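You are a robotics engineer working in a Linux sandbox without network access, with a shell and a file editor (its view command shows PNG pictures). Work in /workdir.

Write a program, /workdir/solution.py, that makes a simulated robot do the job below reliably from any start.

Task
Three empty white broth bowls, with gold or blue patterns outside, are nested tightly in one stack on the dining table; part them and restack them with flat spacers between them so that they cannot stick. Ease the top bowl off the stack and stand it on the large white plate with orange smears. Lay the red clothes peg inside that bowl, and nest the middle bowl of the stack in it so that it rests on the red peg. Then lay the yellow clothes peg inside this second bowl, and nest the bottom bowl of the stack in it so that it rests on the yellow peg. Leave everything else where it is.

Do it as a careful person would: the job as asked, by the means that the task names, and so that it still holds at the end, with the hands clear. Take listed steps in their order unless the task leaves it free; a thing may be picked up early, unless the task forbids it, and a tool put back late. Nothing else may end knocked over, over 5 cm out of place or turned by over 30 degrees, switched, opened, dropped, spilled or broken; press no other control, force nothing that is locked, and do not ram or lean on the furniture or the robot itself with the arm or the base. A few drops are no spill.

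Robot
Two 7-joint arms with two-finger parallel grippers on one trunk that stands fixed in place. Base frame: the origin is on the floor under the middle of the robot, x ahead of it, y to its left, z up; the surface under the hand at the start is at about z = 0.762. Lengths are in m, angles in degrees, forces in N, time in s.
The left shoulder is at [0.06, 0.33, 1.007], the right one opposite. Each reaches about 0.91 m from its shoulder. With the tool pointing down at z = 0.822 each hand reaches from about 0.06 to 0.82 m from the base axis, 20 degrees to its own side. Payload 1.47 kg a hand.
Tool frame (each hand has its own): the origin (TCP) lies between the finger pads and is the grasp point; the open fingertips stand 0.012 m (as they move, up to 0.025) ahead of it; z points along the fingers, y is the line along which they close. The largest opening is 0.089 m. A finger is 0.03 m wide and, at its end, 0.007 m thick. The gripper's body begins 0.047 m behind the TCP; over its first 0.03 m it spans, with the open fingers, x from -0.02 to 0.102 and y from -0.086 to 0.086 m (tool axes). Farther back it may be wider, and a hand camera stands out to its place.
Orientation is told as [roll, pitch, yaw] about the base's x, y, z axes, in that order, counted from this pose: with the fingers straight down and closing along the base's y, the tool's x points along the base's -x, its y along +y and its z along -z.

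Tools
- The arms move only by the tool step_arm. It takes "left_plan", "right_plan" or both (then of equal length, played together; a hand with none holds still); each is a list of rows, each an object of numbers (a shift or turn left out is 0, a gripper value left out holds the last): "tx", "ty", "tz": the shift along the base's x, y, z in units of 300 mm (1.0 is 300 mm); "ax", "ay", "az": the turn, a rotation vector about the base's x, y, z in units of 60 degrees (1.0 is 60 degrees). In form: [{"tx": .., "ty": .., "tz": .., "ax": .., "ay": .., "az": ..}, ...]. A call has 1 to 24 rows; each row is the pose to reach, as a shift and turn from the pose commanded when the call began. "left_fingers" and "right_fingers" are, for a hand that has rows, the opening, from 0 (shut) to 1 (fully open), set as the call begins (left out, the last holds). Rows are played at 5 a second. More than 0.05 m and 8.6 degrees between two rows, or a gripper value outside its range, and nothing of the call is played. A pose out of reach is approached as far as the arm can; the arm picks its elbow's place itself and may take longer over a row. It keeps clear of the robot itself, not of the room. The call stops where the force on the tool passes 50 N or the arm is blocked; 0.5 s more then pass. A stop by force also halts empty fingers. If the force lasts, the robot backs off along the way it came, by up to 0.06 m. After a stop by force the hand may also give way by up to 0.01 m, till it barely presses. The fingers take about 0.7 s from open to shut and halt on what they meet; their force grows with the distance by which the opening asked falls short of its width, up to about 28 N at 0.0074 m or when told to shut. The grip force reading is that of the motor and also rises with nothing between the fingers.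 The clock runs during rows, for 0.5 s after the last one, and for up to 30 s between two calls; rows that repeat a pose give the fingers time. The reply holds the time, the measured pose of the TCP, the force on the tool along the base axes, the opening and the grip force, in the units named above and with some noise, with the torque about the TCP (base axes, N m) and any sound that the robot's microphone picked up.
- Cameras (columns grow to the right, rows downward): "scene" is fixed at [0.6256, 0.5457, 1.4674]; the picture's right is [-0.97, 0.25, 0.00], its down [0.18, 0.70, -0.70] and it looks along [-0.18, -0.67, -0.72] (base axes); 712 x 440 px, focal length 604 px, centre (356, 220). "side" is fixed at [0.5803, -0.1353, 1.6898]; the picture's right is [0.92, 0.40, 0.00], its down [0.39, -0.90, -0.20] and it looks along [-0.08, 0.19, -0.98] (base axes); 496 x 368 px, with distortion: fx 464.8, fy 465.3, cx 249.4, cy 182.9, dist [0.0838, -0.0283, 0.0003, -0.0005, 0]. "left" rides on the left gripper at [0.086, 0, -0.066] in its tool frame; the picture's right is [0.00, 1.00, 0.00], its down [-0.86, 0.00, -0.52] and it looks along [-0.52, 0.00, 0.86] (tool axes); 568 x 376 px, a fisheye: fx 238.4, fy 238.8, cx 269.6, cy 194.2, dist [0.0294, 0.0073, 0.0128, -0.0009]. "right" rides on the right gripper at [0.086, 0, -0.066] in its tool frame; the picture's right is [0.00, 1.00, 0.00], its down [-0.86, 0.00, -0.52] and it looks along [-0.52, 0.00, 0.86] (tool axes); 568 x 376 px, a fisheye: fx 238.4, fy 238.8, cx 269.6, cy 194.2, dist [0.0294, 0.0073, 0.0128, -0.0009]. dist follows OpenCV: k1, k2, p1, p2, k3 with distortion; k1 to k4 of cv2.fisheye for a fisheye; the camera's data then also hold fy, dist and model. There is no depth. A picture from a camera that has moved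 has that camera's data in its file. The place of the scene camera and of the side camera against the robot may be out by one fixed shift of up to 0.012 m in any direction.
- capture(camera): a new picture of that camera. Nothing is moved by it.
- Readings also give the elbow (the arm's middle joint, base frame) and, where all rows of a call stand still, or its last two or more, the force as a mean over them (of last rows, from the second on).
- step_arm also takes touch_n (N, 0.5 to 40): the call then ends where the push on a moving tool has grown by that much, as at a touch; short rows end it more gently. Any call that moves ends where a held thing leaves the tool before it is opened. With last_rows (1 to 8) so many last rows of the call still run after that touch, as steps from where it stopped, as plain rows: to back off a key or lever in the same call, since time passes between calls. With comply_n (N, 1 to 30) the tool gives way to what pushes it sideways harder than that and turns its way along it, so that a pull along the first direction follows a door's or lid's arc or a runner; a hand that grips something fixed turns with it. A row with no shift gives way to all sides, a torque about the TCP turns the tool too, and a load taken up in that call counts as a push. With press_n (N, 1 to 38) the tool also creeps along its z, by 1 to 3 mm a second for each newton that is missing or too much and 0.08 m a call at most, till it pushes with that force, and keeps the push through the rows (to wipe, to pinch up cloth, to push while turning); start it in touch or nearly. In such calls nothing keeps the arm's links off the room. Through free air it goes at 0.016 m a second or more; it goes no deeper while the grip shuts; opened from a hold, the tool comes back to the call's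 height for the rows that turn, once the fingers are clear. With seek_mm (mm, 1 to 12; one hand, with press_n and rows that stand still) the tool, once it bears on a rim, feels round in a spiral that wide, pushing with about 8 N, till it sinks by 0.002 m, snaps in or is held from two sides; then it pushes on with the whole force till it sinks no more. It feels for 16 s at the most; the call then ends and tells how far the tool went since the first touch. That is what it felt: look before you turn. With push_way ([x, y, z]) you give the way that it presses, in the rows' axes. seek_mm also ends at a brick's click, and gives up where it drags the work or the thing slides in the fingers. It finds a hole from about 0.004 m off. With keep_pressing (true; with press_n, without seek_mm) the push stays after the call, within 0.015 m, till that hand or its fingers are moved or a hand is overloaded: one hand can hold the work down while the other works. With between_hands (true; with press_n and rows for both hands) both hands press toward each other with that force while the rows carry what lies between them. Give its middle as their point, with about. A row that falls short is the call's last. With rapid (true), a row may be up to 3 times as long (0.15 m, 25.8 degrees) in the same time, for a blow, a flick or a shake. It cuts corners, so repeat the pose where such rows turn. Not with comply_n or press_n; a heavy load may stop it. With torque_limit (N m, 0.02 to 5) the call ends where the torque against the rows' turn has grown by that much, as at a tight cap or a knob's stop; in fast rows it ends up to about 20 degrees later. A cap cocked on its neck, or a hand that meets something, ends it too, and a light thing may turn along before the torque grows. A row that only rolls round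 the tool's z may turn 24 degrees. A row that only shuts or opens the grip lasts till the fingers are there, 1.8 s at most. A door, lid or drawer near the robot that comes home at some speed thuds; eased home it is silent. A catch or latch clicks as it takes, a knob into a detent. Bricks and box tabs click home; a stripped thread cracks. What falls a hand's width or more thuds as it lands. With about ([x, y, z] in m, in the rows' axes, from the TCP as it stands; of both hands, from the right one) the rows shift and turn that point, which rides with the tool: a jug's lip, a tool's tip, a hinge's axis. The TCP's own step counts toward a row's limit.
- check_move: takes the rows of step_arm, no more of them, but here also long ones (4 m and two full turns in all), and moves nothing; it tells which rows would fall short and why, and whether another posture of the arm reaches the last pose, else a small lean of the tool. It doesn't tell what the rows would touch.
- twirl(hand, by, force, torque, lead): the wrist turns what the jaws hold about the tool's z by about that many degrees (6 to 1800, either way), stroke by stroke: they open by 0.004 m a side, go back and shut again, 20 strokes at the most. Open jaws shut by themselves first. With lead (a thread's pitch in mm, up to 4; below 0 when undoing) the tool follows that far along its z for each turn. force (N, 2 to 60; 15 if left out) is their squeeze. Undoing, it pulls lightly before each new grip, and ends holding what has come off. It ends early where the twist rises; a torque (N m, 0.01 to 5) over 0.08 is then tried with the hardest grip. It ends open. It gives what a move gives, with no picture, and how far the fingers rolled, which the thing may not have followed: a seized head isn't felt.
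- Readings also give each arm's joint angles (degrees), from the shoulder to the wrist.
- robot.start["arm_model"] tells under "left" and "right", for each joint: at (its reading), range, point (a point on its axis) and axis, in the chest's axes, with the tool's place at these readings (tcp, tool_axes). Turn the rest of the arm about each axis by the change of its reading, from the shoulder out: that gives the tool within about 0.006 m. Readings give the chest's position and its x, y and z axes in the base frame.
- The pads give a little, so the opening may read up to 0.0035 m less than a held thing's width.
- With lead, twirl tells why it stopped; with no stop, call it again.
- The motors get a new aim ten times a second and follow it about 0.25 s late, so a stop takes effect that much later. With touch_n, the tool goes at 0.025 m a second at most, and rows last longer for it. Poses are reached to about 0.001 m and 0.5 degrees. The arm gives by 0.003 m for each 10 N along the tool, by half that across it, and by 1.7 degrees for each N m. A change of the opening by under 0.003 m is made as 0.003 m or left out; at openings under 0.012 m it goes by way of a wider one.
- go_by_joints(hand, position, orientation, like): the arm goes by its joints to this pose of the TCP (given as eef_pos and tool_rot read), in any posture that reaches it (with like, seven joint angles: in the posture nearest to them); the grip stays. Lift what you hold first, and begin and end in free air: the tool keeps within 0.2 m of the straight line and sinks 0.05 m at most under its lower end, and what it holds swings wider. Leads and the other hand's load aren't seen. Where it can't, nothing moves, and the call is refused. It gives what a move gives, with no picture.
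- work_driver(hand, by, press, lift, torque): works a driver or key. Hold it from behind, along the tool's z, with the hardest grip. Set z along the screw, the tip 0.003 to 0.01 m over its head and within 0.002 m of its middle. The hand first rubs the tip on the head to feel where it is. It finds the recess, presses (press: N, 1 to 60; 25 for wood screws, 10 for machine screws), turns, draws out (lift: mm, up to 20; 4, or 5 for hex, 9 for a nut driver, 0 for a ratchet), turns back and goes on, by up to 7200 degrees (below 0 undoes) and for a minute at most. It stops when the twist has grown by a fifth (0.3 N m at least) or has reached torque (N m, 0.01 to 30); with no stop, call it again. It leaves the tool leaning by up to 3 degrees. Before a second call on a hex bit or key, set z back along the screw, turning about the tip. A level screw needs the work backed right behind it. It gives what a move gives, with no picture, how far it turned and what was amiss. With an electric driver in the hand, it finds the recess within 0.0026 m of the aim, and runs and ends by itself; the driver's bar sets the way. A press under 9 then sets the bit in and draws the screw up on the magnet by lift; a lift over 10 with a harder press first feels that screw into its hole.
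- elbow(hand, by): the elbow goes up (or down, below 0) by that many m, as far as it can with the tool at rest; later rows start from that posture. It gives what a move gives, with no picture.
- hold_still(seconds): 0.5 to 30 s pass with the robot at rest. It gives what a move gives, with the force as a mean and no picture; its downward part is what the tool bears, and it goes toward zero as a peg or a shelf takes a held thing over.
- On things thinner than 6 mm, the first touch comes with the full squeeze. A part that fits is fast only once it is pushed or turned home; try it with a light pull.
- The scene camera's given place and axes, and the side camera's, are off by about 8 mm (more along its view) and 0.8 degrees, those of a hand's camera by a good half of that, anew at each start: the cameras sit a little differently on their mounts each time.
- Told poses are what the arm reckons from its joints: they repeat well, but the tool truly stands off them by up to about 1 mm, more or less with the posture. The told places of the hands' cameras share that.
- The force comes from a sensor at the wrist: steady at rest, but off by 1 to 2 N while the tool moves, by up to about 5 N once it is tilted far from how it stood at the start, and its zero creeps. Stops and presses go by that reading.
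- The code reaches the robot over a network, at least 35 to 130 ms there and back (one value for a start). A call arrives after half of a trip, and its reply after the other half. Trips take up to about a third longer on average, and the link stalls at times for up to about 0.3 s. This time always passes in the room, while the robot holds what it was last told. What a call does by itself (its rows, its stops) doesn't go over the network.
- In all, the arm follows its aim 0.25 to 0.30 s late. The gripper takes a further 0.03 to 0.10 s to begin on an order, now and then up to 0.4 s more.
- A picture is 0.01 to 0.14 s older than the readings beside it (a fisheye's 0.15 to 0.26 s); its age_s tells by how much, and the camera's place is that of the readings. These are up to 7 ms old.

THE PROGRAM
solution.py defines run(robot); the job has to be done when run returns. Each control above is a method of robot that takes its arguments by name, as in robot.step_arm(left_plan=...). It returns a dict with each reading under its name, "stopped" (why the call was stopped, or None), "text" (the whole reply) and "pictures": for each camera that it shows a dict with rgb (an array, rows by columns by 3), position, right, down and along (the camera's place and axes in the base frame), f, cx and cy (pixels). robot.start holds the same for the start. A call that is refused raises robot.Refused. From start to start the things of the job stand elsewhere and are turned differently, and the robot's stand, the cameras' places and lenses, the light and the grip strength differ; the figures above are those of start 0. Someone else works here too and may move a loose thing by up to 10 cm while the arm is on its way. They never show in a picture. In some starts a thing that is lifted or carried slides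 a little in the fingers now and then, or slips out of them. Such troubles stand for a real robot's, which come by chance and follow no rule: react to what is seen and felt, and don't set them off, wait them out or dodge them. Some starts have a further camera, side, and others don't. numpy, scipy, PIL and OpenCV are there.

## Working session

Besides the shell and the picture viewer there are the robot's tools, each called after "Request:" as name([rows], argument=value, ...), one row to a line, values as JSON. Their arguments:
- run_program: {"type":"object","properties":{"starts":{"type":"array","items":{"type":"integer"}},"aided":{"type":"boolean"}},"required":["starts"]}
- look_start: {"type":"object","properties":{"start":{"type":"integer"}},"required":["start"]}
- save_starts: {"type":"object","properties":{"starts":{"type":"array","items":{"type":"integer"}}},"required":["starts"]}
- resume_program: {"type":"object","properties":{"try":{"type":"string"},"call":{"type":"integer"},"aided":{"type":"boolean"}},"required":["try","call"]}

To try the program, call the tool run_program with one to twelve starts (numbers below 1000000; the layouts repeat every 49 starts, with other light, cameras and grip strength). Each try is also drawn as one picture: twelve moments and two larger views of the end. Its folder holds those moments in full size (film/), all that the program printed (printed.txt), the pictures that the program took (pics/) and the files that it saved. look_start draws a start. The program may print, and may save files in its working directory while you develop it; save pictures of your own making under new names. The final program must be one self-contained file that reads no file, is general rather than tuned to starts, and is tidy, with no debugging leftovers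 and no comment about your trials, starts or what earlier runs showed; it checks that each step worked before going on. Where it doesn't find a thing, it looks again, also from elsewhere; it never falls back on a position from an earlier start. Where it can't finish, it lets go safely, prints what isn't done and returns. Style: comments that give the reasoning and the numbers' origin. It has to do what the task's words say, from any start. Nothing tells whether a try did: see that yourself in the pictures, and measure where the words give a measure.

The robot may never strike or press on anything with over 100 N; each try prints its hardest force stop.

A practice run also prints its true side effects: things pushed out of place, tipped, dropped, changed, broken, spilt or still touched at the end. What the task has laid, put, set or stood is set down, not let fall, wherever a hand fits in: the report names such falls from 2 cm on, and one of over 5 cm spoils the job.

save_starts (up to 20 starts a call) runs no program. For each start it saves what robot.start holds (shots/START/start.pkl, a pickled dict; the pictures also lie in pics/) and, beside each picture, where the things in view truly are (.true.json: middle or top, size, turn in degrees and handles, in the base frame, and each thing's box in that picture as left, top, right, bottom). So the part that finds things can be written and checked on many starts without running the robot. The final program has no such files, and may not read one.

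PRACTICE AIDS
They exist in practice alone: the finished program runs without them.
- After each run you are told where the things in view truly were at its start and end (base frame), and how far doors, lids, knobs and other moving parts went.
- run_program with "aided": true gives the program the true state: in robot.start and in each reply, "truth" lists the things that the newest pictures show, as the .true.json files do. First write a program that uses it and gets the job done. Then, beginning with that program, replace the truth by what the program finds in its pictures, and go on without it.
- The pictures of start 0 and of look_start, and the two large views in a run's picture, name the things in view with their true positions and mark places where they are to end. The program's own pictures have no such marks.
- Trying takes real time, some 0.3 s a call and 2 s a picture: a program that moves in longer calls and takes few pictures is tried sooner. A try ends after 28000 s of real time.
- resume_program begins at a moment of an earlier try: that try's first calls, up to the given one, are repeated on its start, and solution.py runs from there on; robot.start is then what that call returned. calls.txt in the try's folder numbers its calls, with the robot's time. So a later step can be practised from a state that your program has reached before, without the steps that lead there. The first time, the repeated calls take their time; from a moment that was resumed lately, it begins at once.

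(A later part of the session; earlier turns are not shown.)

```bash
cd /workdir; cat > lib_dev.py <<'E'
import json,pickle,numpy as np,glob,os
def load(s):
    return pickle.load(open(f'/workdir/shots/{s}/start.pkl','rb'))
def truth(s):
    out=[]
    for f in sorted(glob.glob(f'/workdir/shots/{s}/pics/*.true.json')):
        for t in json.load(open(f))['things']:
            if not any(o['name']==t['name'] and o['centre']==t['centre'] for o in out): out.append(t)
    return out
E
python3 -c "
from lib_dev import *
for s in range(40):
    st=load(s); T=truth(s)
    print(s,[c for c in ('scene','side','left','right') if c in st], st['left_eef_pos'],st['right_eef_pos'],st['chest position'], st['left_tool_rot'])
    for t in T:
        if 'button' in t['name']: continue
        if t['name'] in('broth bowl','plate','clothes peg'): print('    ',t['name'],t['centre'],t.get('size'),t.get('yaw'),t.get('tilt'),t.get('foot_top_z'))
    print('     others',[(t['name'],t['centre'][:2]) for t in T if t['name'] not in('broth bowl','plate','clothes peg') and 'button' not in t['name']])
" | head -330
```

```text
0 [] [0.3704, 0.1275, 1.0976] [0.4296, -0.1721, 1.0714] [0.0, -0.0002, 1.007] [0.0, -0.1, -0.1]
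     broth bowl [0.54, -0.12, 0.821] [0.16, 0.152, 0.073] -90.0 0 [0.784, 0.857]
     plate [0.56, 0.105, 0.771] [0.2, 0.19, 0.019] -90.0 0 [0.762, 0.781]
     clothes peg [0.742, 0.092, 0.766] [0.014, 0.072, 0.009] -92.0 0 [0.762, 0.771]
     broth bowl [0.54, -0.12, 0.81] [0.16, 0.152, 0.073] -90.0 0 [0.773, 0.846]
     clothes peg [0.43, 0.01, 0.766] [0.014, 0.072, 0.009] -90.0 0 [0.762, 0.771]
     broth bowl [0.54, -0.12, 0.798] [0.16, 0.152, 0.073] -90.0 0 [0.762, 0.835]
     others [('remote control', [0.565, -0.335]), ('saucer', [0.685, -0.035]), ('teaspoon', [0.73, -0.119]), ('mug', [0.703, 0.207])]
1 [] [0.4601, 0.2251, 1.0695] [0.4141, -0.2068, 1.0402] [-0.0, 0.0002, 1.007] [0.0, 0.0, 0.0]
     broth bowl [0.59, -0.12, 0.821] [0.16, 0.152, 0.073] -90.0 0 [0.784, 0.857]
     plate [0.61, 0.105, 0.771] [0.2, 0.19, 0.019] -90.0 0 [0.762, 0.781]
     clothes peg [0.88, 0.259, 0.766] [0.014, 0.072, 0.009] 2.0 0 [0.762, 0.771]
     broth bowl [0.59, -0.12, 0.81] [0.16, 0.152, 0.073] -90.0 0 [0.773, 0.846]
     clothes peg [0.48, 0.01, 0.766] [0.014, 0.072, 0.009] -90.0 0 [0.762, 0.771]
     broth bowl [0.59, -0.12, 0.798] [0.16, 0.152, 0.073] -90.0 0 [0.762, 0.835]
     others [('remote control', [0.615, -0.335]), ('mug', [0.753, 0.207])]
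2 [] [0.4212, 0.1924, 1.0865] [0.4135, -0.2083, 1.0295] [-0.0, -0.0001, 1.007] [-0.1, -0.1, 0.0]
     broth bowl [0.59, -0.12, 0.821] [0.16, 0.152, 0.073] -90.0 0 [0.784, 0.857]
     plate [0.61, 0.105, 0.771] [0.2, 0.19, 0.019] -90.0 0 [0.762, 0.781]
     clothes peg [0.781, 0.081, 0.766] [0.014, 0.072, 0.009] 100.0 0 [0.762, 0.771]
     broth bowl [0.59, -0.12, 0.81] [0.16, 0.152, 0.073] -90.0 0 [0.773, 0.846]
     clothes peg [0.48, 0.01, 0.766] [0.014, 0.072, 0.009] -90.0 0 [0.762, 0.771]
     broth bowl [0.59, -0.12, 0.798] [0.16, 0.152, 0.073] -90.0 0 [0.762, 0.835]
     others [('remote control', [0.615, -0.335]), ('mug', [0.753, 0.207]), ('saucer', [0.735, -0.035])]
3 [] [0.3655, 0.1403, 1.08] [0.4009, -0.2317, 1.086] [-0.0, -0.0002, 1.007] [0.0, 0.0, 0.0]
     broth bowl [0.54, -0.12, 0.821] [0.16, 0.152, 0.073] -90.0 0 [0.784, 0.857]
     plate [0.56, 0.105, 0.771] [0.2, 0.19, 0.019] -90.0 0 [0.762, 0.781]
     clothes peg [0.721, 0.091, 0.766] [0.014, 0.072, 0.009] -129.0 0 [0.762, 0.771]
     broth bowl [0.54, -0.12, 0.81] [0.16, 0.152, 0.073] -90.0 0 [0.773, 0.846]
     clothes peg [0.434, 0.053, 0.766] [0.014, 0.072, 0.009] -9.0 0 [0.762, 0.771]
     broth bowl [0.54, -0.12, 0.798] [0.16, 0.152, 0.073] -90.0 0 [0.762, 0.835]
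     others [('remote control', [0.565, -0.335]), ('mug', [0.703, 0.207])]
4 [] [0.4331, 0.1629, 1.0534] [0.4187, -0.1972, 1.0117] [0.0001, -0.0, 1.007] [0.0, 0.0, 0.0]
     broth bowl [0.59, -0.12, 0.821] [0.16, 0.152, 0.073] -90.0 0 [0.784, 0.857]
     plate [0.61, 0.105, 0.771] [0.2, 0.19, 0.019] -90.0 0 [0.762, 0.781]
     clothes peg [0.921, 0.188, 0.766] [0.014, 0.072, 0.009] -32.0 0 [0.762, 0.771]
     broth bowl [0.59, -0.12, 0.81] [0.16, 0.152, 0.073] -90.0 0 [0.773, 0.846]
     clothes peg [0.48, 0.01, 0.766] [0.014, 0.072, 0.009] -90.0 0 [0.762, 0.771]
     broth bowl [0.59, -0.12, 0.798] [0.16, 0.152, 0.073] -90.0 0 [0.762, 0.835]
     others [('remote control', [0.615, -0.335]), ('mug', [0.753, 0.207]), ('saucer', [0.735, -0.035]), ('teaspoon', [0.78, -0.119])]
5 [] [0.4104, 0.2143, 1.0681] [0.4425, -0.1352, 1.0549] [0.0003, -0.0001, 1.007] [0.0, 0.0, 0.0]
     broth bowl [0.59, -0.12, 0.821] [0.16, 0.152, 0.073] -90.0 0 [0.784, 0.857]
     plate [0.61, 0.105, 0.771] [0.2, 0.19, 0.019] -90.0 0 [0.762, 0.781]
     clothes peg [0.857, 0.218, 0.766] [0.014, 0.072, 0.009] -13.0 0 [0.762, 0.771]
     broth bowl [0.59, -0.12, 0.81] [0.16, 0.152, 0.073] -90.0 0 [0.773, 0.846]
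     clothes peg [0.472, 0.043, 0.766] [0.014, 0.072, 0.009] 16.0 0 [0.762, 0.771]
     broth bowl [0.59, -0.12, 0.798] [0.16, 0.152, 0.073] -90.0 0 [0.762, 0.835]
     others [('remote control', [0.615, -0.335]), ('saucer', [0.735, -0.035]), ('mug', [0.753, 0.207]), ('teaspoon', [0.78, -0.119])]
6 [] [0.4444, 0.1286, 1.0439] [0.4473, -0.2241, 0.9891] [0.0001, 0.0001, 1.007] [-0.1, -0.1, -0.1]
     broth bowl [0.59, -0.12, 0.821] [0.16, 0.152, 0.073] -90.0 0 [0.784, 0.857]
     plate [0.61, 0.105, 0.771] [0.2, 0.19, 0.019] -90.0 0 [0.762, 0.781]
     clothes peg [0.75, 0.1, 0.766] [0.014, 0.072, 0.009] -90.0 0 [0.762, 0.771]
     broth bowl [0.59, -0.12, 0.81] [0.16, 0.152, 0.073] -90.0 0 [0.773, 0.846]
     clothes peg [0.486, -0.023, 0.766] [0.014, 0.072, 0.009] 0.0 0 [0.762, 0.771]
     broth bowl [0.59, -0.12, 0.798] [0.16, 0.152, 0.073] -90.0 0 [0.762, 0.835]
     others [('remote control', [0.615, -0.335]), ('mug', [0.753, 0.207]), ('saucer', [0.735, -0.035]), ('teaspoon', [0.78, -0.119])]
7 [] [0.4155, 0.2036, 1.0275] [0.3754, -0.1118, 1.0822] [0.0001, 0.0002, 1.007] [0.0, 0.0, 0.0]
     broth bowl [0.54, -0.07, 0.821] [0.16, 0.152, 0.073] -90.0 0 [0.784, 0.857]
     plate [0.56, 0.155, 0.771] [0.2, 0.19, 0.019] -90.0 0 [0.762, 0.781]
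     clothes peg [0.742, 0.149, 0.766] [0.014, 0.072, 0.009] -79.0 0 [0.762, 0.771]
     broth bowl [0.54, -0.07, 0.81] [0.16, 0.152, 0.073] -90.0 0 [0.773, 0.846]
     clothes peg [0.473, 0.032, 0.766] [0.014, 0.072, 0.009] 88.0 0 [0.762, 0.771]
     broth bowl [0.54, -0.07, 0.798] [0.16, 0.152, 0.073] -90.0 0 [0.762, 0.835]
     others [('mug', [0.703, 0.257]), ('remote control', [0.565, -0.285]), ('saucer', [0.685, 0.015])]
8 [] [0.4173, 0.2001, 1.0304] [0.4163, -0.2028, 1.0731] [-0.0001, -0.0, 1.0068] [0.0, 0.1, 0.2]
     broth bowl [0.59, -0.12, 0.821] [0.16, 0.152, 0.073] -90.0 0 [0.784, 0.857]
     plate [0.61, 0.105, 0.771] [0.2, 0.19, 0.019] -90.0 0 [0.762, 0.781]
     clothes peg [0.796, 0.091, 0.766] [0.014, 0.072, 0.009] -70.0 0 [0.762, 0.771]
     broth bowl [0.59, -0.12, 0.81] [0.16, 0.152, 0.073] -90.0 0 [0.773, 0.846]
     clothes peg [0.48, 0.01, 0.766] [0.014, 0.072, 0.009] -90.0 0 [0.762, 0.771]
     broth bowl [0.59, -0.12, 0.798] [0.16, 0.152, 0.073] -90.0 0 [0.762, 0.835]
     others [('remote control', [0.615, -0.335]), ('mug', [0.753, 0.207])]
9 [] [0.4302, 0.1707, 1.0009] [0.4283, -0.176, 1.0471] [0.0001, -0.0, 1.007] [0.0, 0.0, 0.0]
     broth bowl [0.59, -0.12, 0.821] [0.16, 0.152, 0.073] -90.0 0 [0.784, 0.857]
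     plate [0.61, 0.105, 0.771] [0.2, 0.19, 0.019] -90.0 0 [0.762, 0.781]
     clothes peg [0.797, 0.1, 0.766] [0.014, 0.072, 0.009] 92.0 0 [0.762, 0.771]
     broth bowl [0.59, -0.12, 0.81] [0.16, 0.152, 0.073] -90.0 0 [0.773, 0.846]
     clothes peg [0.48, 0.01, 0.766] [0.014, 0.072, 0.009] -90.0 0 [0.762, 0.771]
     broth bowl [0.59, -0.12, 0.798] [0.16, 0.152, 0.073] -90.0 0 [0.762, 0.835]
     others [('remote control', [0.615, -0.335]), ('mug', [0.753, 0.207]), ('saucer', [0.735, -0.035])]
10 [] [0.5364, 0.3103, 1.0305] [0.4238, -0.1877, 1.0763] [0.0, -0.0, 1.007] [0.0, -0.1, -0.1]
     broth bowl [0.59, -0.07, 0.821] [0.16, 0.152, 0.073] -90.0 0 [0.784, 0.857]
     plate [0.61, 0.155, 0.771] [0.2, 0.19, 0.019] -90.0 0 [0.762, 0.781]
     clothes peg [0.874, 0.262, 0.766] [0.014, 0.072, 0.009] -155.0 0 [0.762, 0.771]
     broth bowl [0.59, -0.07, 0.81] [0.16, 0.152, 0.073] -90.0 0 [0.773, 0.846]
     clothes peg [0.48, 0.06, 0.766] [0.014, 0.072, 0.009] -90.0 0 [0.762, 0.771]
     broth bowl [0.59, -0.07, 0.798] [0.16, 0.152, 0.073] -90.0 0 [0.762, 0.835]
     others [('mug', [0.753, 0.257]), ('remote control', [0.615, -0.285]), ('saucer', [0.735, 0.015])]
11 [] [0.4361, 0.1549, 0.9916] [0.4343, -0.1608, 1.0736] [-0.0, -0.0, 1.0071] [0.0, 0.0, 0.0]
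     broth bowl [0.54, -0.12, 0.821] [0.16, 0.152, 0.073] -90.0 0 [0.784, 0.857]
     plate [0.56, 0.105, 0.771] [0.2, 0.19, 0.019] -90.0 0 [0.762, 0.781]
     clothes peg [0.814, 0.214, 0.766] [0.014, 0.072, 0.009] 36.0 0 [0.762, 0.771]
     broth bowl [0.54, -0.12, 0.81] [0.16, 0.152, 0.073] -90.0 0 [0.773, 0.846]
     clothes peg [0.43, 0.01, 0.766] [0.014, 0.072, 0.009] -90.0 0 [0.762, 0.771]
     broth bowl [0.54, -0.12, 0.798] [0.16, 0.152, 0.073] -90.0 0 [0.762, 0.835]
     others [('mug', [0.703, 0.207]), ('remote control', [0.565, -0.335]), ('saucer', [0.685, -0.035]), ('teaspoon', [0.73, -0.119])]
12 [] [0.4229, 0.186, 1.0252] [0.576, -0.2975, 0.9892] [0.0001, -0.0, 1.007] [0.1, 0.0, -0.1]
     broth bowl [0.59, -0.12, 0.821] [0.16, 0.152, 0.073] -90.0 0 [0.784, 0.857]
     plate [0.61, 0.105, 0.771] [0.2, 0.19, 0.019] -90.0 0 [0.762, 0.781]
     clothes peg [0.781, 0.088, 0.766] [0.014, 0.072, 0.009] -157.0 0 [0.762, 0.771]
     broth bowl [0.59, -0.12, 0.81] [0.16, 0.152, 0.073] -90.0 0 [0.773, 0.846]
     clothes peg [0.47, -0.033, 0.766] [0.014, 0.072, 0.009] 134.0 0 [0.762, 0.771]
     broth bowl [0.59, -0.12, 0.798] [0.16, 0.152, 0.073] -90.0 0 [0.762, 0.835]
     others [('remote control', [0.615, -0.335]), ('teaspoon', [0.78, -0.119]), ('saucer', [0.735, -0.035]), ('mug', [0.753, 0.207])]
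13 [] [0.4482, 0.1172, 1.0358] [0.3556, -0.1641, 1.0918] [0.0, -0.0, 1.0071] [0.0, -0.1, 0.0]
     broth bowl [0.54, -0.12, 0.821] [0.16, 0.152, 0.073] -90.0 0 [0.784, 0.857]
     plate [0.56, 0.105, 0.771] [0.2, 0.19, 0.019] -90.0 0 [0.762, 0.781]
     clothes peg [0.714, 0.078, 0.766] [0.014, 0.072, 0.009] 65.0 0 [0.762, 0.771]
     broth bowl [0.54, -0.12, 0.81] [0.16, 0.152, 0.073] -90.0 0 [0.773, 0.846]
     clothes peg [0.43, 0.01, 0.766] [0.014, 0.072, 0.009] -90.0 0 [0.762, 0.771]
     broth bowl [0.54, -0.12, 0.798] [0.16, 0.152, 0.073] -90.0 0 [0.762, 0.835]
     others [('mug', [0.703, 0.207]), ('saucer', [0.685, -0.035]), ('remote control', [0.565, -0.335])]
14 [] [0.438, 0.1502, 1.0331] [0.3607, -0.1529, 1.0859] [-0.0001, -0.0, 1.0069] [0.1, 0.0, -0.1]
     broth bowl [0.59, -0.12, 0.821] [0.16, 0.152, 0.073] -90.0 0 [0.784, 0.857]
     plate [0.61, 0.105, 0.771] [0.2, 0.19, 0.019] -90.0 0 [0.762, 0.781]
     clothes peg [0.87, 0.251, 0.766] [0.014, 0.072, 0.009] 81.0 0 [0.762, 0.771]
     broth bowl [0.59, -0.12, 0.81] [0.16, 0.152, 0.073] -90.0 0 [0.773, 0.846]
     clothes peg [0.477, -0.014, 0.766] [0.014, 0.072, 0.009] -20.0 0 [0.762, 0.771]
     broth bowl [0.59, -0.12, 0.798] [0.16, 0.152, 0.073] -90.0 0 [0.762, 0.835]
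     others [('mug', [0.753, 0.207]), ('saucer', [0.735, -0.035]), ('remote control', [0.615, -0.335])]
15 [] [0.3529, 0.1705, 1.0984] [0.4318, -0.1668, 1.0562] [-0.0001, 0.0001, 1.007] [0.0, 0.0, 0.0]
     broth bowl [0.54, -0.07, 0.821] [0.16, 0.152, 0.073] -90.0 0 [0.784, 0.857]
     plate [0.56, 0.155, 0.771] [0.2, 0.19, 0.019] -90.0 0 [0.762, 0.781]
     clothes peg [0.831, 0.299, 0.766] [0.014, 0.072, 0.009] 109.0 0 [0.762, 0.771]
     broth bowl [0.54, -0.07, 0.81] [0.16, 0.152, 0.073] -90.0 0 [0.773, 0.846]
     clothes peg [0.42, 0.023, 0.766] [0.014, 0.072, 0.009] -138.0 0 [0.762, 0.771]
     broth bowl [0.54, -0.07, 0.798] [0.16, 0.152, 0.073] -90.0 0 [0.762, 0.835]
     others [('remote control', [0.565, -0.285]), ('saucer', [0.685, 0.015]), ('teaspoon', [0.73, -0.069])]
16 [] [0.4035, 0.2268, 1.0811] [0.4439, -0.1295, 1.0204] [0.0001, 0.0, 1.0072] [0.0, 0.0, 0.0]
     broth bowl [0.59, -0.07, 0.821] [0.16, 0.152, 0.073] -90.0 0 [0.784, 0.857]
     plate [0.61, 0.155, 0.771] [0.2, 0.19, 0.019] -90.0 0 [0.762, 0.781]
     clothes peg [0.891, 0.291, 0.766] [0.014, 0.072, 0.009] 154.0 0 [0.762, 0.771]
     broth bowl [0.59, -0.07, 0.81] [0.16, 0.152, 0.073] -90.0 0 [0.773, 0.846]
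     clothes peg [0.48, 0.06, 0.766] [0.014, 0.072, 0.009] -90.0 0 [0.762, 0.771]
     broth bowl [0.59, -0.07, 0.798] [0.16, 0.152, 0.073] -90.0 0 [0.762, 0.835]
     others [('remote control', [0.615, -0.285]), ('saucer', [0.735, 0.015]), ('teaspoon', [0.78, -0.069]), ('mug', [0.753, 0.257])]
17 [] [0.4582, 0.2585, 1.0493] [0.4406, -0.1427, 1.0125] [0.0, 0.0, 1.0071] [0.0, 0.0, -0.1]
     broth bowl [0.54, -0.12, 0.821] [0.16, 0.152, 0.073] -90.0 0 [0.784, 0.857]
     plate [0.56, 0.105, 0.771] [0.2, 0.19, 0.019] -90.0 0 [0.762, 0.781]
     clothes peg [0.786, 0.252, 0.766] [0.014, 0.072, 0.009] 162.0 0 [0.762, 0.771]
     broth bowl [0.54, -0.12, 0.81] [0.16, 0.152, 0.073] -90.0 0 [0.773, 0.846]
     clothes peg [0.424, 0.057, 0.766] [0.014, 0.072, 0.009] 143.0 0 [0.762, 0.771]
     broth bowl [0.54, -0.12, 0.798] [0.16, 0.152, 0.073] -90.0 0 [0.762, 0.835]
     others [('remote control', [0.565, -0.335]), ('mug', [0.703, 0.207]), ('saucer', [0.685, -0.035]), ('teaspoon', [0.73, -0.119])]
18 [] [0.4872, 0.2169, 1.0] [0.3535, -0.1685, 1.0985] [0.0002, -0.0, 1.007] [0.0, 0.0, -0.1]
     broth bowl [0.54, -0.12, 0.821] [0.16, 0.152, 0.073] -90.0 0 [0.784, 0.857]
     plate [0.56, 0.105, 0.771] [0.2, 0.19, 0.019] -90.0 0 [0.762, 0.781]
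     clothes peg [0.834, 0.235, 0.766] [0.014, 0.072, 0.009] 51.0 0 [0.762, 0.771]
     broth bowl [0.54, -0.12, 0.81] [0.16, 0.152, 0.073] -90.0 0 [0.773, 0.846]
     clothes peg [0.42, -0.021, 0.766] [0.014, 0.072, 0.009] 46.0 0 [0.762, 0.771]
     broth bowl [0.54, -0.12, 0.798] [0.16, 0.152, 0.073] -90.0 0 [0.762, 0.835]
     others [('mug', [0.703, 0.207]), ('saucer', [0.685, -0.035]), ('remote control', [0.565, -0.335])]
19 [] [0.4054, 0.2233, 1.0592] [0.4234, -0.1879, 1.0368] [0.0001, -0.0001, 1.007] [0.1, 0.0, 0.0]
     broth bowl [0.59, -0.07, 0.821] [0.16, 0.152, 0.073] -90.0 0 [0.784, 0.857]
     plate [0.61, 0.155, 0.771] [0.2, 0.19, 0.019] -90.0 0 [0.762, 0.781]
     clothes peg [0.873, 0.296, 0.766] [0.014, 0.072, 0.009] 169.0 0 [0.762, 0.771]
     broth bowl [0.59, -0.07, 0.81] [0.16, 0.152, 0.073] -90.0 0 [0.773, 0.846]
     clothes peg [0.48, 0.06, 0.766] [0.014, 0.072, 0.009] -90.0 0 [0.762, 0.771]
     broth bowl [0.59, -0.07, 0.798] [0.16, 0.152, 0.073] -90.0 0 [0.762, 0.835]
     others [('remote control', [0.615, -0.285]), ('mug', [0.753, 0.257])]
20 [] [0.4291, 0.1739, 1.0552] [0.3692, -0.1324, 1.0873] [0.0001, -0.0001, 1.007] [0.0, 0.0, 0.0]
     broth bowl [0.59, -0.12, 0.821] [0.16, 0.152, 0.073] -90.0 0 [0.784, 0.857]
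     plate [0.61, 0.105, 0.771] [0.2, 0.19, 0.019] -90.0 0 [0.762, 0.781]
     clothes peg [0.859, 0.177, 0.766] [0.014, 0.072, 0.009] 66.0 0 [0.762, 0.771]
     broth bowl [0.59, -0.12, 0.81] [0.16, 0.152, 0.073] -90.0 0 [0.773, 0.846]
     clothes peg [0.484, 0.021, 0.766] [0.014, 0.072, 0.009] -175.0 0 [0.762, 0.771]
     broth bowl [0.59, -0.12, 0.798] [0.16, 0.152, 0.073] -90.0 0 [0.762, 0.835]
     others [('mug', [0.753, 0.207]), ('remote control', [0.615, -0.335])]
21 [] [0.3743, 0.1142, 1.0952] [0.41, -0.2149, 1.052] [0.0, 0.0001, 1.0069] [-0.3, 0.0, 0.0]
     broth bowl [0.59, -0.12, 0.821] [0.16, 0.152, 0.073] -90.0 0 [0.784, 0.857]
     plate [0.61, 0.105, 0.771] [0.2, 0.19, 0.019] -90.0 0 [0.762, 0.781]
     clothes peg [0.775, 0.066, 0.766] [0.014, 0.072, 0.009] -98.0 0 [0.762, 0.771]
     broth bowl [0.59, -0.12, 0.81] [0.16, 0.152, 0.073] -90.0 0 [0.773, 0.846]
     clothes peg [0.48, 0.01, 0.766] [0.014, 0.072, 0.009] -90.0 0 [0.762, 0.771]
     broth bowl [0.59, -0.12, 0.798] [0.16, 0.152, 0.073] -90.0 0 [0.762, 0.835]
     others [('remote control', [0.615, -0.335])]
22 [] [0.435, 0.1574, 1.0636] [0.396, -0.2394, 1.0944] [0.0002, 0.0001, 1.007] [0.0, 0.0, 0.0]
     broth bowl [0.545, -0.148, 0.821] [0.16, 0.152, 0.073] -135.0 0 [0.784, 0.857]
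     plate [0.718, -0.003, 0.771] [0.2, 0.19, 0.019] -135.0 0 [0.762, 0.781]
     clothes peg [0.838, 0.076, 0.766] [0.014, 0.072, 0.009] -99.0 0 [0.762, 0.771]
     broth bowl [0.545, -0.148, 0.81] [0.16, 0.152, 0.073] -135.0 0 [0.773, 0.846]
     clothes peg [0.559, 0.021, 0.766] [0.014, 0.072, 0.009] -135.0 0 [0.762, 0.771]
     broth bowl [0.545, -0.148, 0.798] [0.16, 0.152, 0.073] -135.0 0 [0.762, 0.835]
     others [('remote control', [0.41, -0.318]), ('teaspoon', [0.68, -0.282])]
23 [] [0.4175, 0.1983, 1.0612] [0.4377, -0.1508, 1.0086] [0.0, -0.0002, 1.0071] [0.0, 0.2, 0.0]
     broth bowl [0.59, -0.07, 0.821] [0.16, 0.152, 0.073] -90.0 0 [0.784, 0.857]
     plate [0.61, 0.155, 0.771] [0.2, 0.19, 0.019] -90.0 0 [0.762, 0.781]
     clothes peg [0.92, 0.281, 0.766] [0.014, 0.072, 0.009] 61.0 0 [0.762, 0.771]
     broth bowl [0.59, -0.07, 0.81] [0.16, 0.152, 0.073] -90.0 0 [0.773, 0.846]
     clothes peg [0.478, 0.018, 0.766] [0.014, 0.072, 0.009] -152.0 0 [0.762, 0.771]
     broth bowl [0.59, -0.07, 0.798] [0.16, 0.152, 0.073] -90.0 0 [0.762, 0.835]
     others [('remote control', [0.615, -0.285]), ('saucer', [0.735, 0.015]), ('mug', [0.753, 0.257]), ('teaspoon', [0.78, -0.069])]
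24 [] [0.4327, 0.1632, 1.0537] [0.4402, -0.1434, 1.013] [-0.0001, -0.0002, 1.007] [0.1, 0.1, -0.1]
     broth bowl [0.59, -0.12, 0.821] [0.16, 0.152, 0.073] -90.0 0 [0.784, 0.857]
     plate [0.61, 0.105, 0.771] [0.2, 0.19, 0.019] -90.0 0 [0.762, 0.781]
     clothes peg [0.906, 0.268, 0.766] [0.014, 0.072, 0.009] 18.0 0 [0.762, 0.771]
     broth bowl [0.59, -0.12, 0.81] [0.16, 0.152, 0.073] -90.0 0 [0.773, 0.846]
     clothes peg [0.48, 0.01, 0.766] [0.014, 0.072, 0.009] -90.0 0 [0.762, 0.771]
     broth bowl [0.59, -0.12, 0.798] [0.16, 0.152, 0.073] -90.0 0 [0.762, 0.835]
     others [('remote control', [0.615, -0.335]), ('saucer', [0.735, -0.035]), ('mug', [0.753, 0.207]), ('teaspoon', [0.78, -0.119])]
25 [] [0.4878, 0.2182, 0.9921] [0.484, -0.2262, 0.9993] [-0.0002, -0.0001, 1.0068] [0.0, -0.1, 0.0]
     broth bowl [0.59, -0.12, 0.821] [0.16, 0.152, 0.073] -90.0 0 [0.784, 0.857]
     plate [0.61, 0.105, 0.771] [0.2, 0.19, 0.019] -90.0 0 [0.762, 0.781]
     clothes peg [0.862, 0.172, 0.766] [0.014, 0.072, 0.009] 86.0 0 [0.762, 0.771]
     broth bowl [0.59, -0.12, 0.81] [0.16, 0.152, 0.073] -90.0 0 [0.773, 0.846]
     clothes peg [0.471, -0.045, 0.766] [0.014, 0.072, 0.009] 177.0 0 [0.762, 0.771]
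     broth bowl [0.59, -0.12, 0.798] [0.16, 0.152, 0.073] -90.0 0 [0.762, 0.835]
     others [('remote control', [0.615, -0.335]), ('mug', [0.753, 0.207]), ('saucer', [0.735, -0.035]), ('teaspoon', [0.78, -0.119])]
26 [] [0.4404, 0.1413, 0.996] [0.4051, -0.2235, 1.0451] [0.0001, -0.0, 1.0069] [-0.1, 0.0, -0.1]
     broth bowl [0.54, -0.12, 0.821] [0.16, 0.152, 0.073] -90.0 0 [0.784, 0.857]
     plate [0.56, 0.105, 0.771] [0.2, 0.19, 0.019] -90.0 0 [0.762, 0.781]
     clothes peg [0.796, 0.225, 0.766] [0.014, 0.072, 0.009] 39.0 0 [0.762, 0.771]
     broth bowl [0.54, -0.12, 0.81] [0.16, 0.152, 0.073] -90.0 0 [0.773, 0.846]
     clothes peg [0.43, 0.01, 0.766] [0.014, 0.072, 0.009] -90.0 0 [0.762, 0.771]
     broth bowl [0.54, -0.12, 0.798] [0.16, 0.152, 0.073] -90.0 0 [0.762, 0.835]
     others [('mug', [0.703, 0.207]), ('remote control', [0.565, -0.335]), ('saucer', [0.685, -0.035]), ('teaspoon', [0.73, -0.119])]
27 [] [0.3642, 0.1438, 1.0954] [0.4111, -0.2129, 1.0608] [-0.0001, -0.0002, 1.0069] [0.0, 0.0, 0.0]
     broth bowl [0.59, -0.12, 0.821] [0.16, 0.152, 0.073] -90.0 0 [0.784, 0.857]
     plate [0.61, 0.105, 0.771] [0.2, 0.19, 0.019] -90.0 0 [0.762, 0.781]
     clothes peg [0.918, 0.19, 0.766] [0.014, 0.072, 0.009] 170.0 0 [0.762, 0.771]
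     broth bowl [0.59, -0.12, 0.81] [0.16, 0.152, 0.073] -90.0 0 [0.773, 0.846]
     clothes peg [0.47, -0.015, 0.766] [0.014, 0.072, 0.009] 155.0 0 [0.762, 0.771]
     broth bowl [0.59, -0.12, 0.798] [0.16, 0.152, 0.073] -90.0 0 [0.762, 0.835]
     others [('remote control', [0.615, -0.335])]
28 [] [0.421, 0.1925, 1.023] [0.4361, -0.1564, 1.0484] [-0.0001, 0.0001, 1.0069] [0.0, 0.0, 0.0]
     broth bowl [0.59, -0.12, 0.821] [0.16, 0.152, 0.073] -90.0 0 [0.784, 0.857]
     plate [0.61, 0.105, 0.771] [0.2, 0.19, 0.019] -90.0 0 [0.762, 0.781]
     clothes peg [0.783, 0.087, 0.766] [0.014, 0.072, 0.009] 88.0 0 [0.762, 0.771]
     broth bowl [0.59, -0.12, 0.81] [0.16, 0.152, 0.073] -90.0 0 [0.773, 0.846]
     clothes peg [0.48, 0.06, 0.766] [0.014, 0.072, 0.009] 12.0 0 [0.762, 0.771]
     broth bowl [0.59, -0.12, 0.798] [0.16, 0.152, 0.073] -90.0 0 [0.762, 0.835]
     others [('remote control', [0.615, -0.335]), ('mug', [0.753, 0.207]), ('saucer', [0.735, -0.035]), ('teaspoon', [0.78, -0.119])]
29 [] [0.4289, 0.174, 1.0765] [0.4256, -0.1814, 1.0411] [-0.0, 0.0, 1.0067] [0.0, 0.0, 0.0]
     broth bowl [0.59, -0.07, 0.821] [0.16, 0.152, 0.073] -90.0 0 [0.784, 0.857]
     plate [0.61, 0.155, 0.771] [0.2, 0.19, 0.019] -90.0 0 [0.762, 0.781]
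     clothes peg [0.855, 0.303, 0.766] [0.014, 0.072, 0.009] -148.0 0 [0.762, 0.771]
     broth bowl [0.59, -0.07, 0.81] [0.16, 0.152, 0.073] -90.0 0 [0.773, 0.846]
     clothes peg [0.48, 0.06, 0.766] [0.014, 0.072, 0.009] -90.0 0 [0.762, 0.771]
     broth bowl [0.59, -0.07, 0.798] [0.16, 0.152, 0.073] -90.0 0 [0.762, 0.835]
     others [('remote control', [0.615, -0.285]), ('mug', [0.753, 0.257])]
30 [] [0.4716, 0.2272, 1.0069] [0.4369, -0.155, 0.9941] [0.0001, -0.0001, 1.007] [0.0, 0.0, 0.1]
     broth bowl [0.59, -0.12, 0.821] [0.16, 0.152, 0.073] -90.0 0 [0.784, 0.857]
     plate [0.61, 0.105, 0.771] [0.2, 0.19, 0.019] -90.0 0 [0.762, 0.781]
     clothes peg [0.835, 0.146, 0.766] [0.014, 0.072, 0.009] -6.0 0 [0.762, 0.771]
     broth bowl [0.59, -0.12, 0.81] [0.16, 0.152, 0.073] -90.0 0 [0.773, 0.846]
     clothes peg [0.48, 0.01, 0.766] [0.014, 0.072, 0.009] -90.0 0 [0.762, 0.771]
     broth bowl [0.59, -0.12, 0.798] [0.16, 0.152, 0.073] -90.0 0 [0.762, 0.835]
     others [('remote control', [0.615, -0.335]), ('mug', [0.753, 0.207]), ('saucer', [0.735, -0.035]), ('teaspoon', [0.78, -0.119])]
31 [] [0.4613, 0.2269, 1.0035] [0.4397, -0.1458, 0.9921] [0.0002, -0.0002, 1.007] [0.0, 0.0, 0.0]
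     broth bowl [0.54, -0.12, 0.821] [0.16, 0.152, 0.073] -90.0 0 [0.784, 0.857]
     plate [0.56, 0.105, 0.771] [0.2, 0.19, 0.019] -90.0 0 [0.762, 0.781]
     clothes peg [0.818, 0.201, 0.766] [0.014, 0.072, 0.009] -114.0 0 [0.762, 0.771]
     broth bowl [0.54, -0.12, 0.81] [0.16, 0.152, 0.073] -90.0 0 [0.773, 0.846]
     clothes peg [0.43, 0.01, 0.766] [0.014, 0.072, 0.009] -90.0 0 [0.762, 0.771]
     broth bowl [0.54, -0.12, 0.798] [0.16, 0.152, 0.073] -90.0 0 [0.762, 0.835]
     others [('mug', [0.703, 0.207]), ('remote control', [0.565, -0.335]), ('saucer', [0.685, -0.035]), ('teaspoon', [0.73, -0.119])]
32 [] [0.4082, 0.2187, 1.0716] [0.4193, -0.1959, 1.0545] [-0.0001, 0.0, 1.007] [0.0, 0.0, 0.0]
     broth bowl [0.59, -0.12, 0.821] [0.16, 0.152, 0.073] -90.0 0 [0.784, 0.857]
     plate [0.61, 0.105, 0.771] [0.2, 0.19, 0.019] -90.0 0 [0.762, 0.781]
     clothes peg [0.873, 0.22, 0.766] [0.014, 0.072, 0.009] -133.0 0 [0.762, 0.771]
     broth bowl [0.59, -0.12, 0.81] [0.16, 0.152, 0.073] -90.0 0 [0.773, 0.846]
     clothes peg [0.48, 0.01, 0.766] [0.014, 0.072, 0.009] -90.0 0 [0.762, 0.771]
     broth bowl [0.59, -0.12, 0.798] [0.16, 0.152, 0.073] -90.0 0 [0.762, 0.835]
     others [('remote control', [0.615, -0.335]), ('mug', [0.753, 0.207])]
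33 [] [0.4196, 0.1954, 1.0461] [0.4416, -0.1366, 1.0511] [-0.0001, -0.0, 1.007] [0.0, 0.0, -0.1]
     broth bowl [0.59, -0.07, 0.821] [0.16, 0.152, 0.073] -90.0 0 [0.784, 0.857]
     plate [0.61, 0.155, 0.771] [0.2, 0.19, 0.019] -90.0 0 [0.762, 0.781]
     clothes peg [0.609, 0.289, 0.766] [0.014, 0.072, 0.009] 83.0 0 [0.762, 0.771]
     broth bowl [0.59, -0.07, 0.81] [0.16, 0.152, 0.073] -90.0 0 [0.773, 0.846]
     clothes peg [0.48, 0.06, 0.766] [0.014, 0.072, 0.009] -90.0 0 [0.762, 0.771]
     broth bowl [0.59, -0.07, 0.798] [0.16, 0.152, 0.073] -90.0 0 [0.762, 0.835]
     others [('remote control', [0.615, -0.285]), ('mug', [0.753, 0.257]), ('saucer', [0.735, 0.015])]
34 [] [0.4376, 0.151, 1.0542] [0.3502, -0.1751, 1.0982] [0.0001, 0.0, 1.007] [0.0, 0.0, 0.0]
     broth bowl [0.59, -0.12, 0.821] [0.16, 0.152, 0.073] -90.0 0 [0.784, 0.857]
     plate [0.61, 0.105, 0.771] [0.2, 0.19, 0.019] -90.0 0 [0.762, 0.781]
     clothes peg [0.764, 0.092, 0.766] [0.014, 0.072, 0.009] -34.0 0 [0.762, 0.771]
     broth bowl [0.59, -0.12, 0.81] [0.16, 0.152, 0.073] -90.0 0 [0.773, 0.846]
     clothes peg [0.476, 0.039, 0.766] [0.014, 0.072, 0.009] -25.0 0 [0.762, 0.771]
     broth bowl [0.59, -0.12, 0.798] [0.16, 0.152, 0.073] -90.0 0 [0.762, 0.835]
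     others [('mug', [0.753, 0.207])]
35 [] [0.4403, 0.1434, 1.0497] [0.4084, -0.2173, 1.0304] [0.0001, 0.0001, 1.007] [0.0, 0.0, 0.0]
     broth bowl [0.59, -0.12, 0.821] [0.16, 0.152, 0.073] -90.0 0 [0.784, 0.857]
     plate [0.61, 0.105, 0.771] [0.2, 0.19, 0.019] -90.0 0 [0.762, 0.781]
     clothes peg [0.872, 0.234, 0.766] [0.014, 0.072, 0.009] -4.0 0 [0.762, 0.771]
     broth bowl [0.59, -0.12, 0.81] [0.16, 0.152, 0.073] -90.0 0 [0.773, 0.846]
     clothes peg [0.475, -0.011, 0.766] [0.014, 0.072, 0.009] -6.0 0 [0.762, 0.771]
     broth bowl [0.59, -0.12, 0.798] [0.16, 0.152, 0.073] -90.0 0 [0.762, 0.835]
     others [('remote control', [0.615, -0.335]), ('mug', [0.753, 0.207]), ('saucer', [0.735, -0.035])]
36 [] [0.4331, 0.1631, 1.0199] [0.4238, -0.1863, 1.0731] [0.0001, 0.0001, 1.0071] [0.0, 0.0, 0.0]
     broth bowl [0.54, -0.07, 0.821] [0.16, 0.152, 0.073] -90.0 0 [0.784, 0.857]
     plate [0.56, 0.155, 0.771] [0.2, 0.19, 0.019] -90.0 0 [0.762, 0.781]
     clothes peg [0.763, 0.139, 0.766] [0.014, 0.072, 0.009] 141.0 0 [0.762, 0.771]
     broth bowl [0.54, -0.07, 0.81] [0.16, 0.152, 0.073] -90.0 0 [0.773, 0.846]
     clothes peg [0.43, 0.06, 0.766] [0.014, 0.072, 0.009] -90.0 0 [0.762, 0.771]
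     broth bowl [0.54, -0.07, 0.798] [0.16, 0.152, 0.073] -90.0 0 [0.762, 0.835]
     others [('remote control', [0.565, -0.285]), ('mug', [0.703, 0.257]), ('saucer', [0.685, 0.015])]
37 [] [0.413, 0.2091, 1.0838] [0.4178, -0.1987, 1.0293] [-0.0002, 0.0001, 1.007] [0.0, 0.0, 0.0]
     broth bowl [0.49, -0.12, 0.821] [0.16, 0.152, 0.073] -90.0 0 [0.784, 0.857]
     plate [0.51, 0.105, 0.771] [0.2, 0.19, 0.019] -90.0 0 [0.762, 0.781]
     clothes peg [0.729, 0.163, 0.766] [0.014, 0.072, 0.009] 176.0 0 [0.762, 0.771]
     broth bowl [0.49, -0.12, 0.81] [0.16, 0.152, 0.073] -90.0 0 [0.773, 0.846]
     clothes peg [0.38, 0.01, 0.766] [0.014, 0.072, 0.009] -90.0 0 [0.762, 0.771]
     broth bowl [0.49, -0.12, 0.798] [0.16, 0.152, 0.073] -90.0 0 [0.762, 0.835]
     others [('remote control', [0.515, -0.335]), ('mug', [0.653, 0.207]), ('saucer', [0.635, -0.035]), ('teaspoon', [0.68, -0.119])]
38 [] [0.3951, 0.2396, 1.0662] [0.4427, -0.134, 1.0552] [0.0001, 0.0001, 1.0069] [-0.1, 0.0, -0.2]
     broth bowl [0.59, -0.07, 0.821] [0.16, 0.152, 0.073] -90.0 0 [0.784, 0.857]
     plate [0.61, 0.155, 0.771] [0.2, 0.19, 0.019] -90.0 0 [0.762, 0.781]
     clothes peg [0.886, 0.247, 0.766] [0.014, 0.072, 0.009] -51.0 0 [0.762, 0.771]
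     broth bowl [0.59, -0.07, 0.81] [0.16, 0.152, 0.073] -90.0 0 [0.773, 0.846]
     clothes peg [0.48, 0.06, 0.766] [0.014, 0.072, 0.009] -90.0 0 [0.762, 0.771]
     broth bowl [0.59, -0.07, 0.798] [0.16, 0.152, 0.073] -90.0 0 [0.762, 0.835]
     others [('remote control', [0.615, -0.285]), ('saucer', [0.735, 0.015]), ('mug', [0.753, 0.257])]
39 [] [0.4195, 0.1936, 1.0151] [0.5535, -0.2261, 0.9885] [-0.0, -0.0, 1.007] [0.1, 0.1, -0.1]
     broth bowl [0.59, -0.07, 0.821] [0.16, 0.152, 0.073] -90.0 0 [0.784, 0.857]
     plate [0.61, 0.155, 0.771] [0.2, 0.19, 0.019] -90.0 0 [0.762, 0.781]
     clothes peg [0.858, 0.249, 0.766] [0.014, 0.072, 0.009] 37.0 0 [0.762, 0.771]
     broth bowl [0.59, -0.07, 0.81] [0.16, 0.152, 0.073] -90.0 0 [0.773, 0.846]
     clothes peg [0.48, 0.06, 0.766] [0.014, 0.072, 0.009] -90.0 0 [0.762, 0.771]
     broth bowl [0.59, -0.07, 0.798] [0.16, 0.152, 0.073] -90.0 0 [0.762, 0.835]
     others [('remote control', [0.615, -0.285]), ('teaspoon', [0.78, -0.069]), ('saucer', [0.735, 0.015]), ('mug', [0.753, 0.257])]
```

```bash
cd /workdir; python3 -c "
from lib_dev import *
import cv2
for k in range(4):
    ims=[]
    for s in range(k*9,k*9+9):
        im=load(s)['scene']['rgb'][:,:,::-1].copy()
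        im=cv2.resize(im,(640,396))
        cv2.putText(im,str(s),(10,30),0,1,(0,255,0),2)
        ims.append(im)
    cv2.imwrite(f'/tmp/m{k}.png',np.vstack([np.hstack(ims[i*3:i*3+3]) for i in range(3)]))
"
```

```text
Traceback (most recent call last):
  File "<string>", line 7, in <module>
    im=load(s)['scene']['rgb'][:,:,::-1].copy()
       ~~~~~~~^^^^^^^^^
KeyError: 'scene'
```

```bash
cd /workdir; python3 -c "
from lib_dev import *
import cv2
print(load(0).keys())
for k in range(4):
    ims=[]
    for s in range(k*9,k*9+9):
        im=load(s)['pictures']['scene']['rgb'][:,:,::-1].copy()
        im=cv2.resize(im,(640,396))
        cv2.putText(im,str(s),(10,30),0,1,(0,255,0),2)
        ims.append(im)
    cv2.imwrite(f'/tmp/m{k}.png',np.vstack([np.hstack(ims[i*3:i*3+3]) for i in range(3)]))
for s in range(40):
    p=load(s)['pictures']
    print(s,[(c,p[c]['rgb'].shape[:2],round(p[c]['f'])) for c in p],p['scene']['position'], p['side']['position'] if 'side' in p else None)
"
```

```text
dict_keys(['stopped', 'text', 't', 'left_eef_pos', 'left_tool_rot', 'left_wrist_force', 'left_wrist_torque', 'left_width', 'left_grasp_force', 'left_joint angles', 'left_elbow', 'right_eef_pos', 'right_tool_rot', 'right_wrist_force', 'right_wrist_torque', 'right_width', 'right_grasp_force', 'right_joint angles', 'right_elbow', 'chest position', 'chest axes', 'pictures', 'arm_model'])
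0 [('scene', (440, 712), 604), ('right', (376, 568), 238), ('left', (376, 568), 238), ('side', (368, 496), 465)] [0.6256 0.5457 1.4674] [ 0.5803 -0.1353  1.6898]
1 [('scene', (440, 712), 604), ('right', (376, 568), 238), ('left', (376, 568), 238), ('side', (368, 496), 443)] [ 1.1409 -0.3134  1.4394] [0.5683 0.1043 1.7768]
2 [('scene', (440, 712), 604), ('right', (376, 568), 238), ('left', (376, 568), 238), ('side', (368, 496), 460)] [0.7119 0.6702 1.7988] [0.5112 0.1052 1.6857]
3 [('scene', (440, 712), 563), ('right', (376, 568), 238), ('left', (376, 568), 238), ('side', (368, 496), 351)] [ 0.8995 -0.3175  1.4742] [ 0.3178 -0.0309  1.6715]
4 [('scene', (440, 712), 427), ('right', (376, 568), 238), ('left', (376, 568), 238), ('side', (368, 496), 478)] [1.0778 0.0168 1.6073] [ 0.4818 -0.1793  1.7359]
5 [('scene', (440, 712), 563), ('right', (376, 568), 238), ('left', (376, 568), 238), ('side', (368, 496), 448)] [0.6347 0.5861 1.5299] [0.6203 0.154  2.0935]
6 [('scene', (440, 712), 473), ('right', (376, 568), 238), ('left', (376, 568), 238), ('side', (368, 496), 484)] [1.0122 0.1413 1.4709] [ 0.5365 -0.1463  1.6676]
7 [('scene', (440, 712), 485), ('right', (376, 568), 238), ('left', (376, 568), 238), ('side', (368, 496), 488)] [0.9566 0.4237 1.3989] [0.412  0.145  1.6689]
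8 [('scene', (440, 712), 485), ('right', (376, 568), 238), ('left', (376, 568), 238), ('side', (368, 496), 488)] [0.98  0.391 1.415] [ 0.4413 -0.084   1.6848]
9 [('scene', (440, 712), 604), ('right', (376, 568), 238), ('left', (376, 568), 238), ('side', (368, 496), 448)] [ 1.0457 -0.3485  1.3877] [0.5131 0.0886 1.6944]
10 [('scene', (440, 712), 568), ('right', (376, 568), 238), ('left', (376, 568), 238), ('side', (368, 496), 322)] [ 1.2722 -0.0692  1.3344] [0.841  0.1566 1.6993]
11 [('scene', (440, 712), 526), ('right', (376, 568), 238), ('left', (376, 568), 238), ('side', (368, 496), 434)] [ 1.117  -0.0942  1.4677] [ 0.4895 -0.0724  1.7406]
12 [('scene', (440, 712), 512), ('right', (376, 568), 238), ('left', (376, 568), 238), ('side', (368, 496), 432)] [1.0599 0.2849 1.349 ] [0.4816 0.2043 1.6499]
13 [('scene', (440, 712), 522), ('right', (376, 568), 238), ('left', (376, 568), 238), ('side', (368, 496), 488)] [ 1.0941 -0.1051  1.3377] [0.5681 0.0454 2.0312]
14 [('scene', (440, 712), 604), ('right', (376, 568), 238), ('left', (376, 568), 238), ('side', (368, 496), 450)] [1.3302 0.1816 1.846 ] [ 0.4675 -0.1961  1.7441]
15 [('scene', (440, 712), 489), ('right', (376, 568), 238), ('left', (376, 568), 238), ('side', (368, 496), 411)] [0.8768 0.6802 1.4331] [ 0.707  -0.1471  1.7447]
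16 [('scene', (440, 712), 528), ('right', (376, 568), 238), ('left', (376, 568), 238), ('side', (368, 496), 331)] [0.7383 0.6278 1.5425] [0.3583 0.1095 1.7335]
17 [('scene', (440, 712), 604), ('right', (376, 568), 238), ('left', (376, 568), 238), ('side', (368, 496), 339)] [1.3612 0.2384 1.6909] [0.3987 0.1354 1.7411]
18 [('scene', (440, 712), 555), ('right', (376, 568), 238), ('left', (376, 568), 238), ('side', (368, 496), 311)] [ 1.0607 -0.1405  1.5634] [ 0.275  -0.0942  1.7367]
19 [('scene', (440, 712), 603), ('right', (376, 568), 238), ('left', (376, 568), 238), ('side', (368, 496), 401)] [0.3339 0.78   1.3429] [0.5173 0.3039 1.7426]
20 [('scene', (440, 712), 543), ('right', (376, 568), 238), ('left', (376, 568), 238), ('side', (368, 496), 313)] [0.7427 0.6178 1.4446] [0.4504 0.0818 1.7391]
21 [('scene', (440, 712), 603), ('right', (376, 568), 238), ('left', (376, 568), 238), ('side', (368, 496), 469)] [0.5342 0.55   1.4555] [ 0.5097 -0.2283  1.6611]
22 [('scene', (440, 712), 505), ('right', (376, 568), 238), ('left', (376, 568), 238), ('side', (368, 496), 338)] [0.9318 0.5508 1.31  ] [0.6444 0.1007 1.6872]
23 [('scene', (440, 712), 604), ('right', (376, 568), 238), ('left', (376, 568), 238), ('side', (368, 496), 283)] [0.0813 0.6398 1.3265] [0.4725 0.0927 1.7747]
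24 [('scene', (440, 712), 578), ('right', (376, 568), 238), ('left', (376, 568), 238), ('side', (368, 496), 398)] [ 0.5152 -0.509   1.5663] [0.5173 0.2144 1.7609]
25 [('scene', (440, 712), 432), ('right', (376, 568), 238), ('left', (376, 568), 238), ('side', (368, 496), 438)] [1.0884 0.2774 1.5037] [ 0.5432 -0.1655  1.741 ]
26 [('scene', (440, 712), 604), ('right', (376, 568), 238), ('left', (376, 568), 238), ('side', (368, 496), 445)] [1.2883 0.1826 1.7792] [ 0.465  -0.0627  1.7425]
27 [('scene', (440, 712), 598), ('right', (376, 568), 238), ('left', (376, 568), 238), ('side', (368, 496), 324)] [0.5999 0.7001 1.4295] [0.4826 0.0998 1.775 ]
28 [('scene', (440, 712), 525), ('right', (376, 568), 238), ('left', (376, 568), 238), ('side', (368, 496), 440)] [ 1.1753 -0.0997  1.3171] [0.6057 0.1527 1.671 ]
29 [('scene', (440, 712), 456), ('right', (376, 568), 238), ('left', (376, 568), 238), ('side', (368, 496), 416)] [1.177  0.3366 1.4161] [0.7115 0.0179 1.7404]
30 [('scene', (440, 712), 604), ('right', (376, 568), 238), ('left', (376, 568), 238), ('side', (368, 496), 308)] [ 1.1171 -0.3109  1.8536] [0.481  0.0601 1.7125]
31 [('scene', (440, 712), 436), ('right', (376, 568), 238), ('left', (376, 568), 238), ('side', (368, 496), 325)] [1.0284 0.2979 1.5151] [0.2603 0.0109 1.715 ]
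32 [('scene', (440, 712), 430), ('right', (376, 568), 238), ('left', (376, 568), 238), ('side', (368, 496), 369)] [0.9645 0.3155 1.5942] [ 0.5045 -0.0257  1.7516]
33 [('scene', (440, 712), 582), ('right', (376, 568), 238), ('left', (376, 568), 238), ('side', (368, 496), 400)] [ 1.0312 -0.1803  1.329 ] [0.6418 0.1482 1.6382]
34 [('scene', (440, 712), 457), ('right', (376, 568), 238), ('left', (376, 568), 238), ('side', (368, 496), 488)] [1.0739 0.1546 1.412 ] [0.5475 0.1683 1.6701]
35 [('scene', (440, 712), 556), ('right', (376, 568), 238), ('left', (376, 568), 238), ('side', (368, 496), 488)] [ 1.0576 -0.1198  1.5907] [0.5875 0.3565 1.7051]
36 [('scene', (440, 712), 511), ('right', (376, 568), 238), ('left', (376, 568), 238), ('side', (368, 496), 342)] [1.1651 0.0464 1.2978] [ 0.2271 -0.0371  1.651 ]
37 [('scene', (440, 712), 588), ('right', (376, 568), 238), ('left', (376, 568), 238), ('side', (368, 496), 379)] [ 0.9781 -0.214   1.4785] [ 0.443  -0.0609  1.7283]
38 [('scene', (440, 712), 430), ('right', (376, 568), 238), ('left', (376, 568), 238), ('side', (368, 496), 397)] [1.141  0.1528 1.5291] [0.54   0.2969 1.7231]
39 [('scene', (440, 712), 462), ('right', (376, 568), 238), ('left', (376, 568), 238), ('side', (368, 496), 405)] [1.1717 0.1013 1.483 ] [0.6486 0.2979 1.7069]
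```

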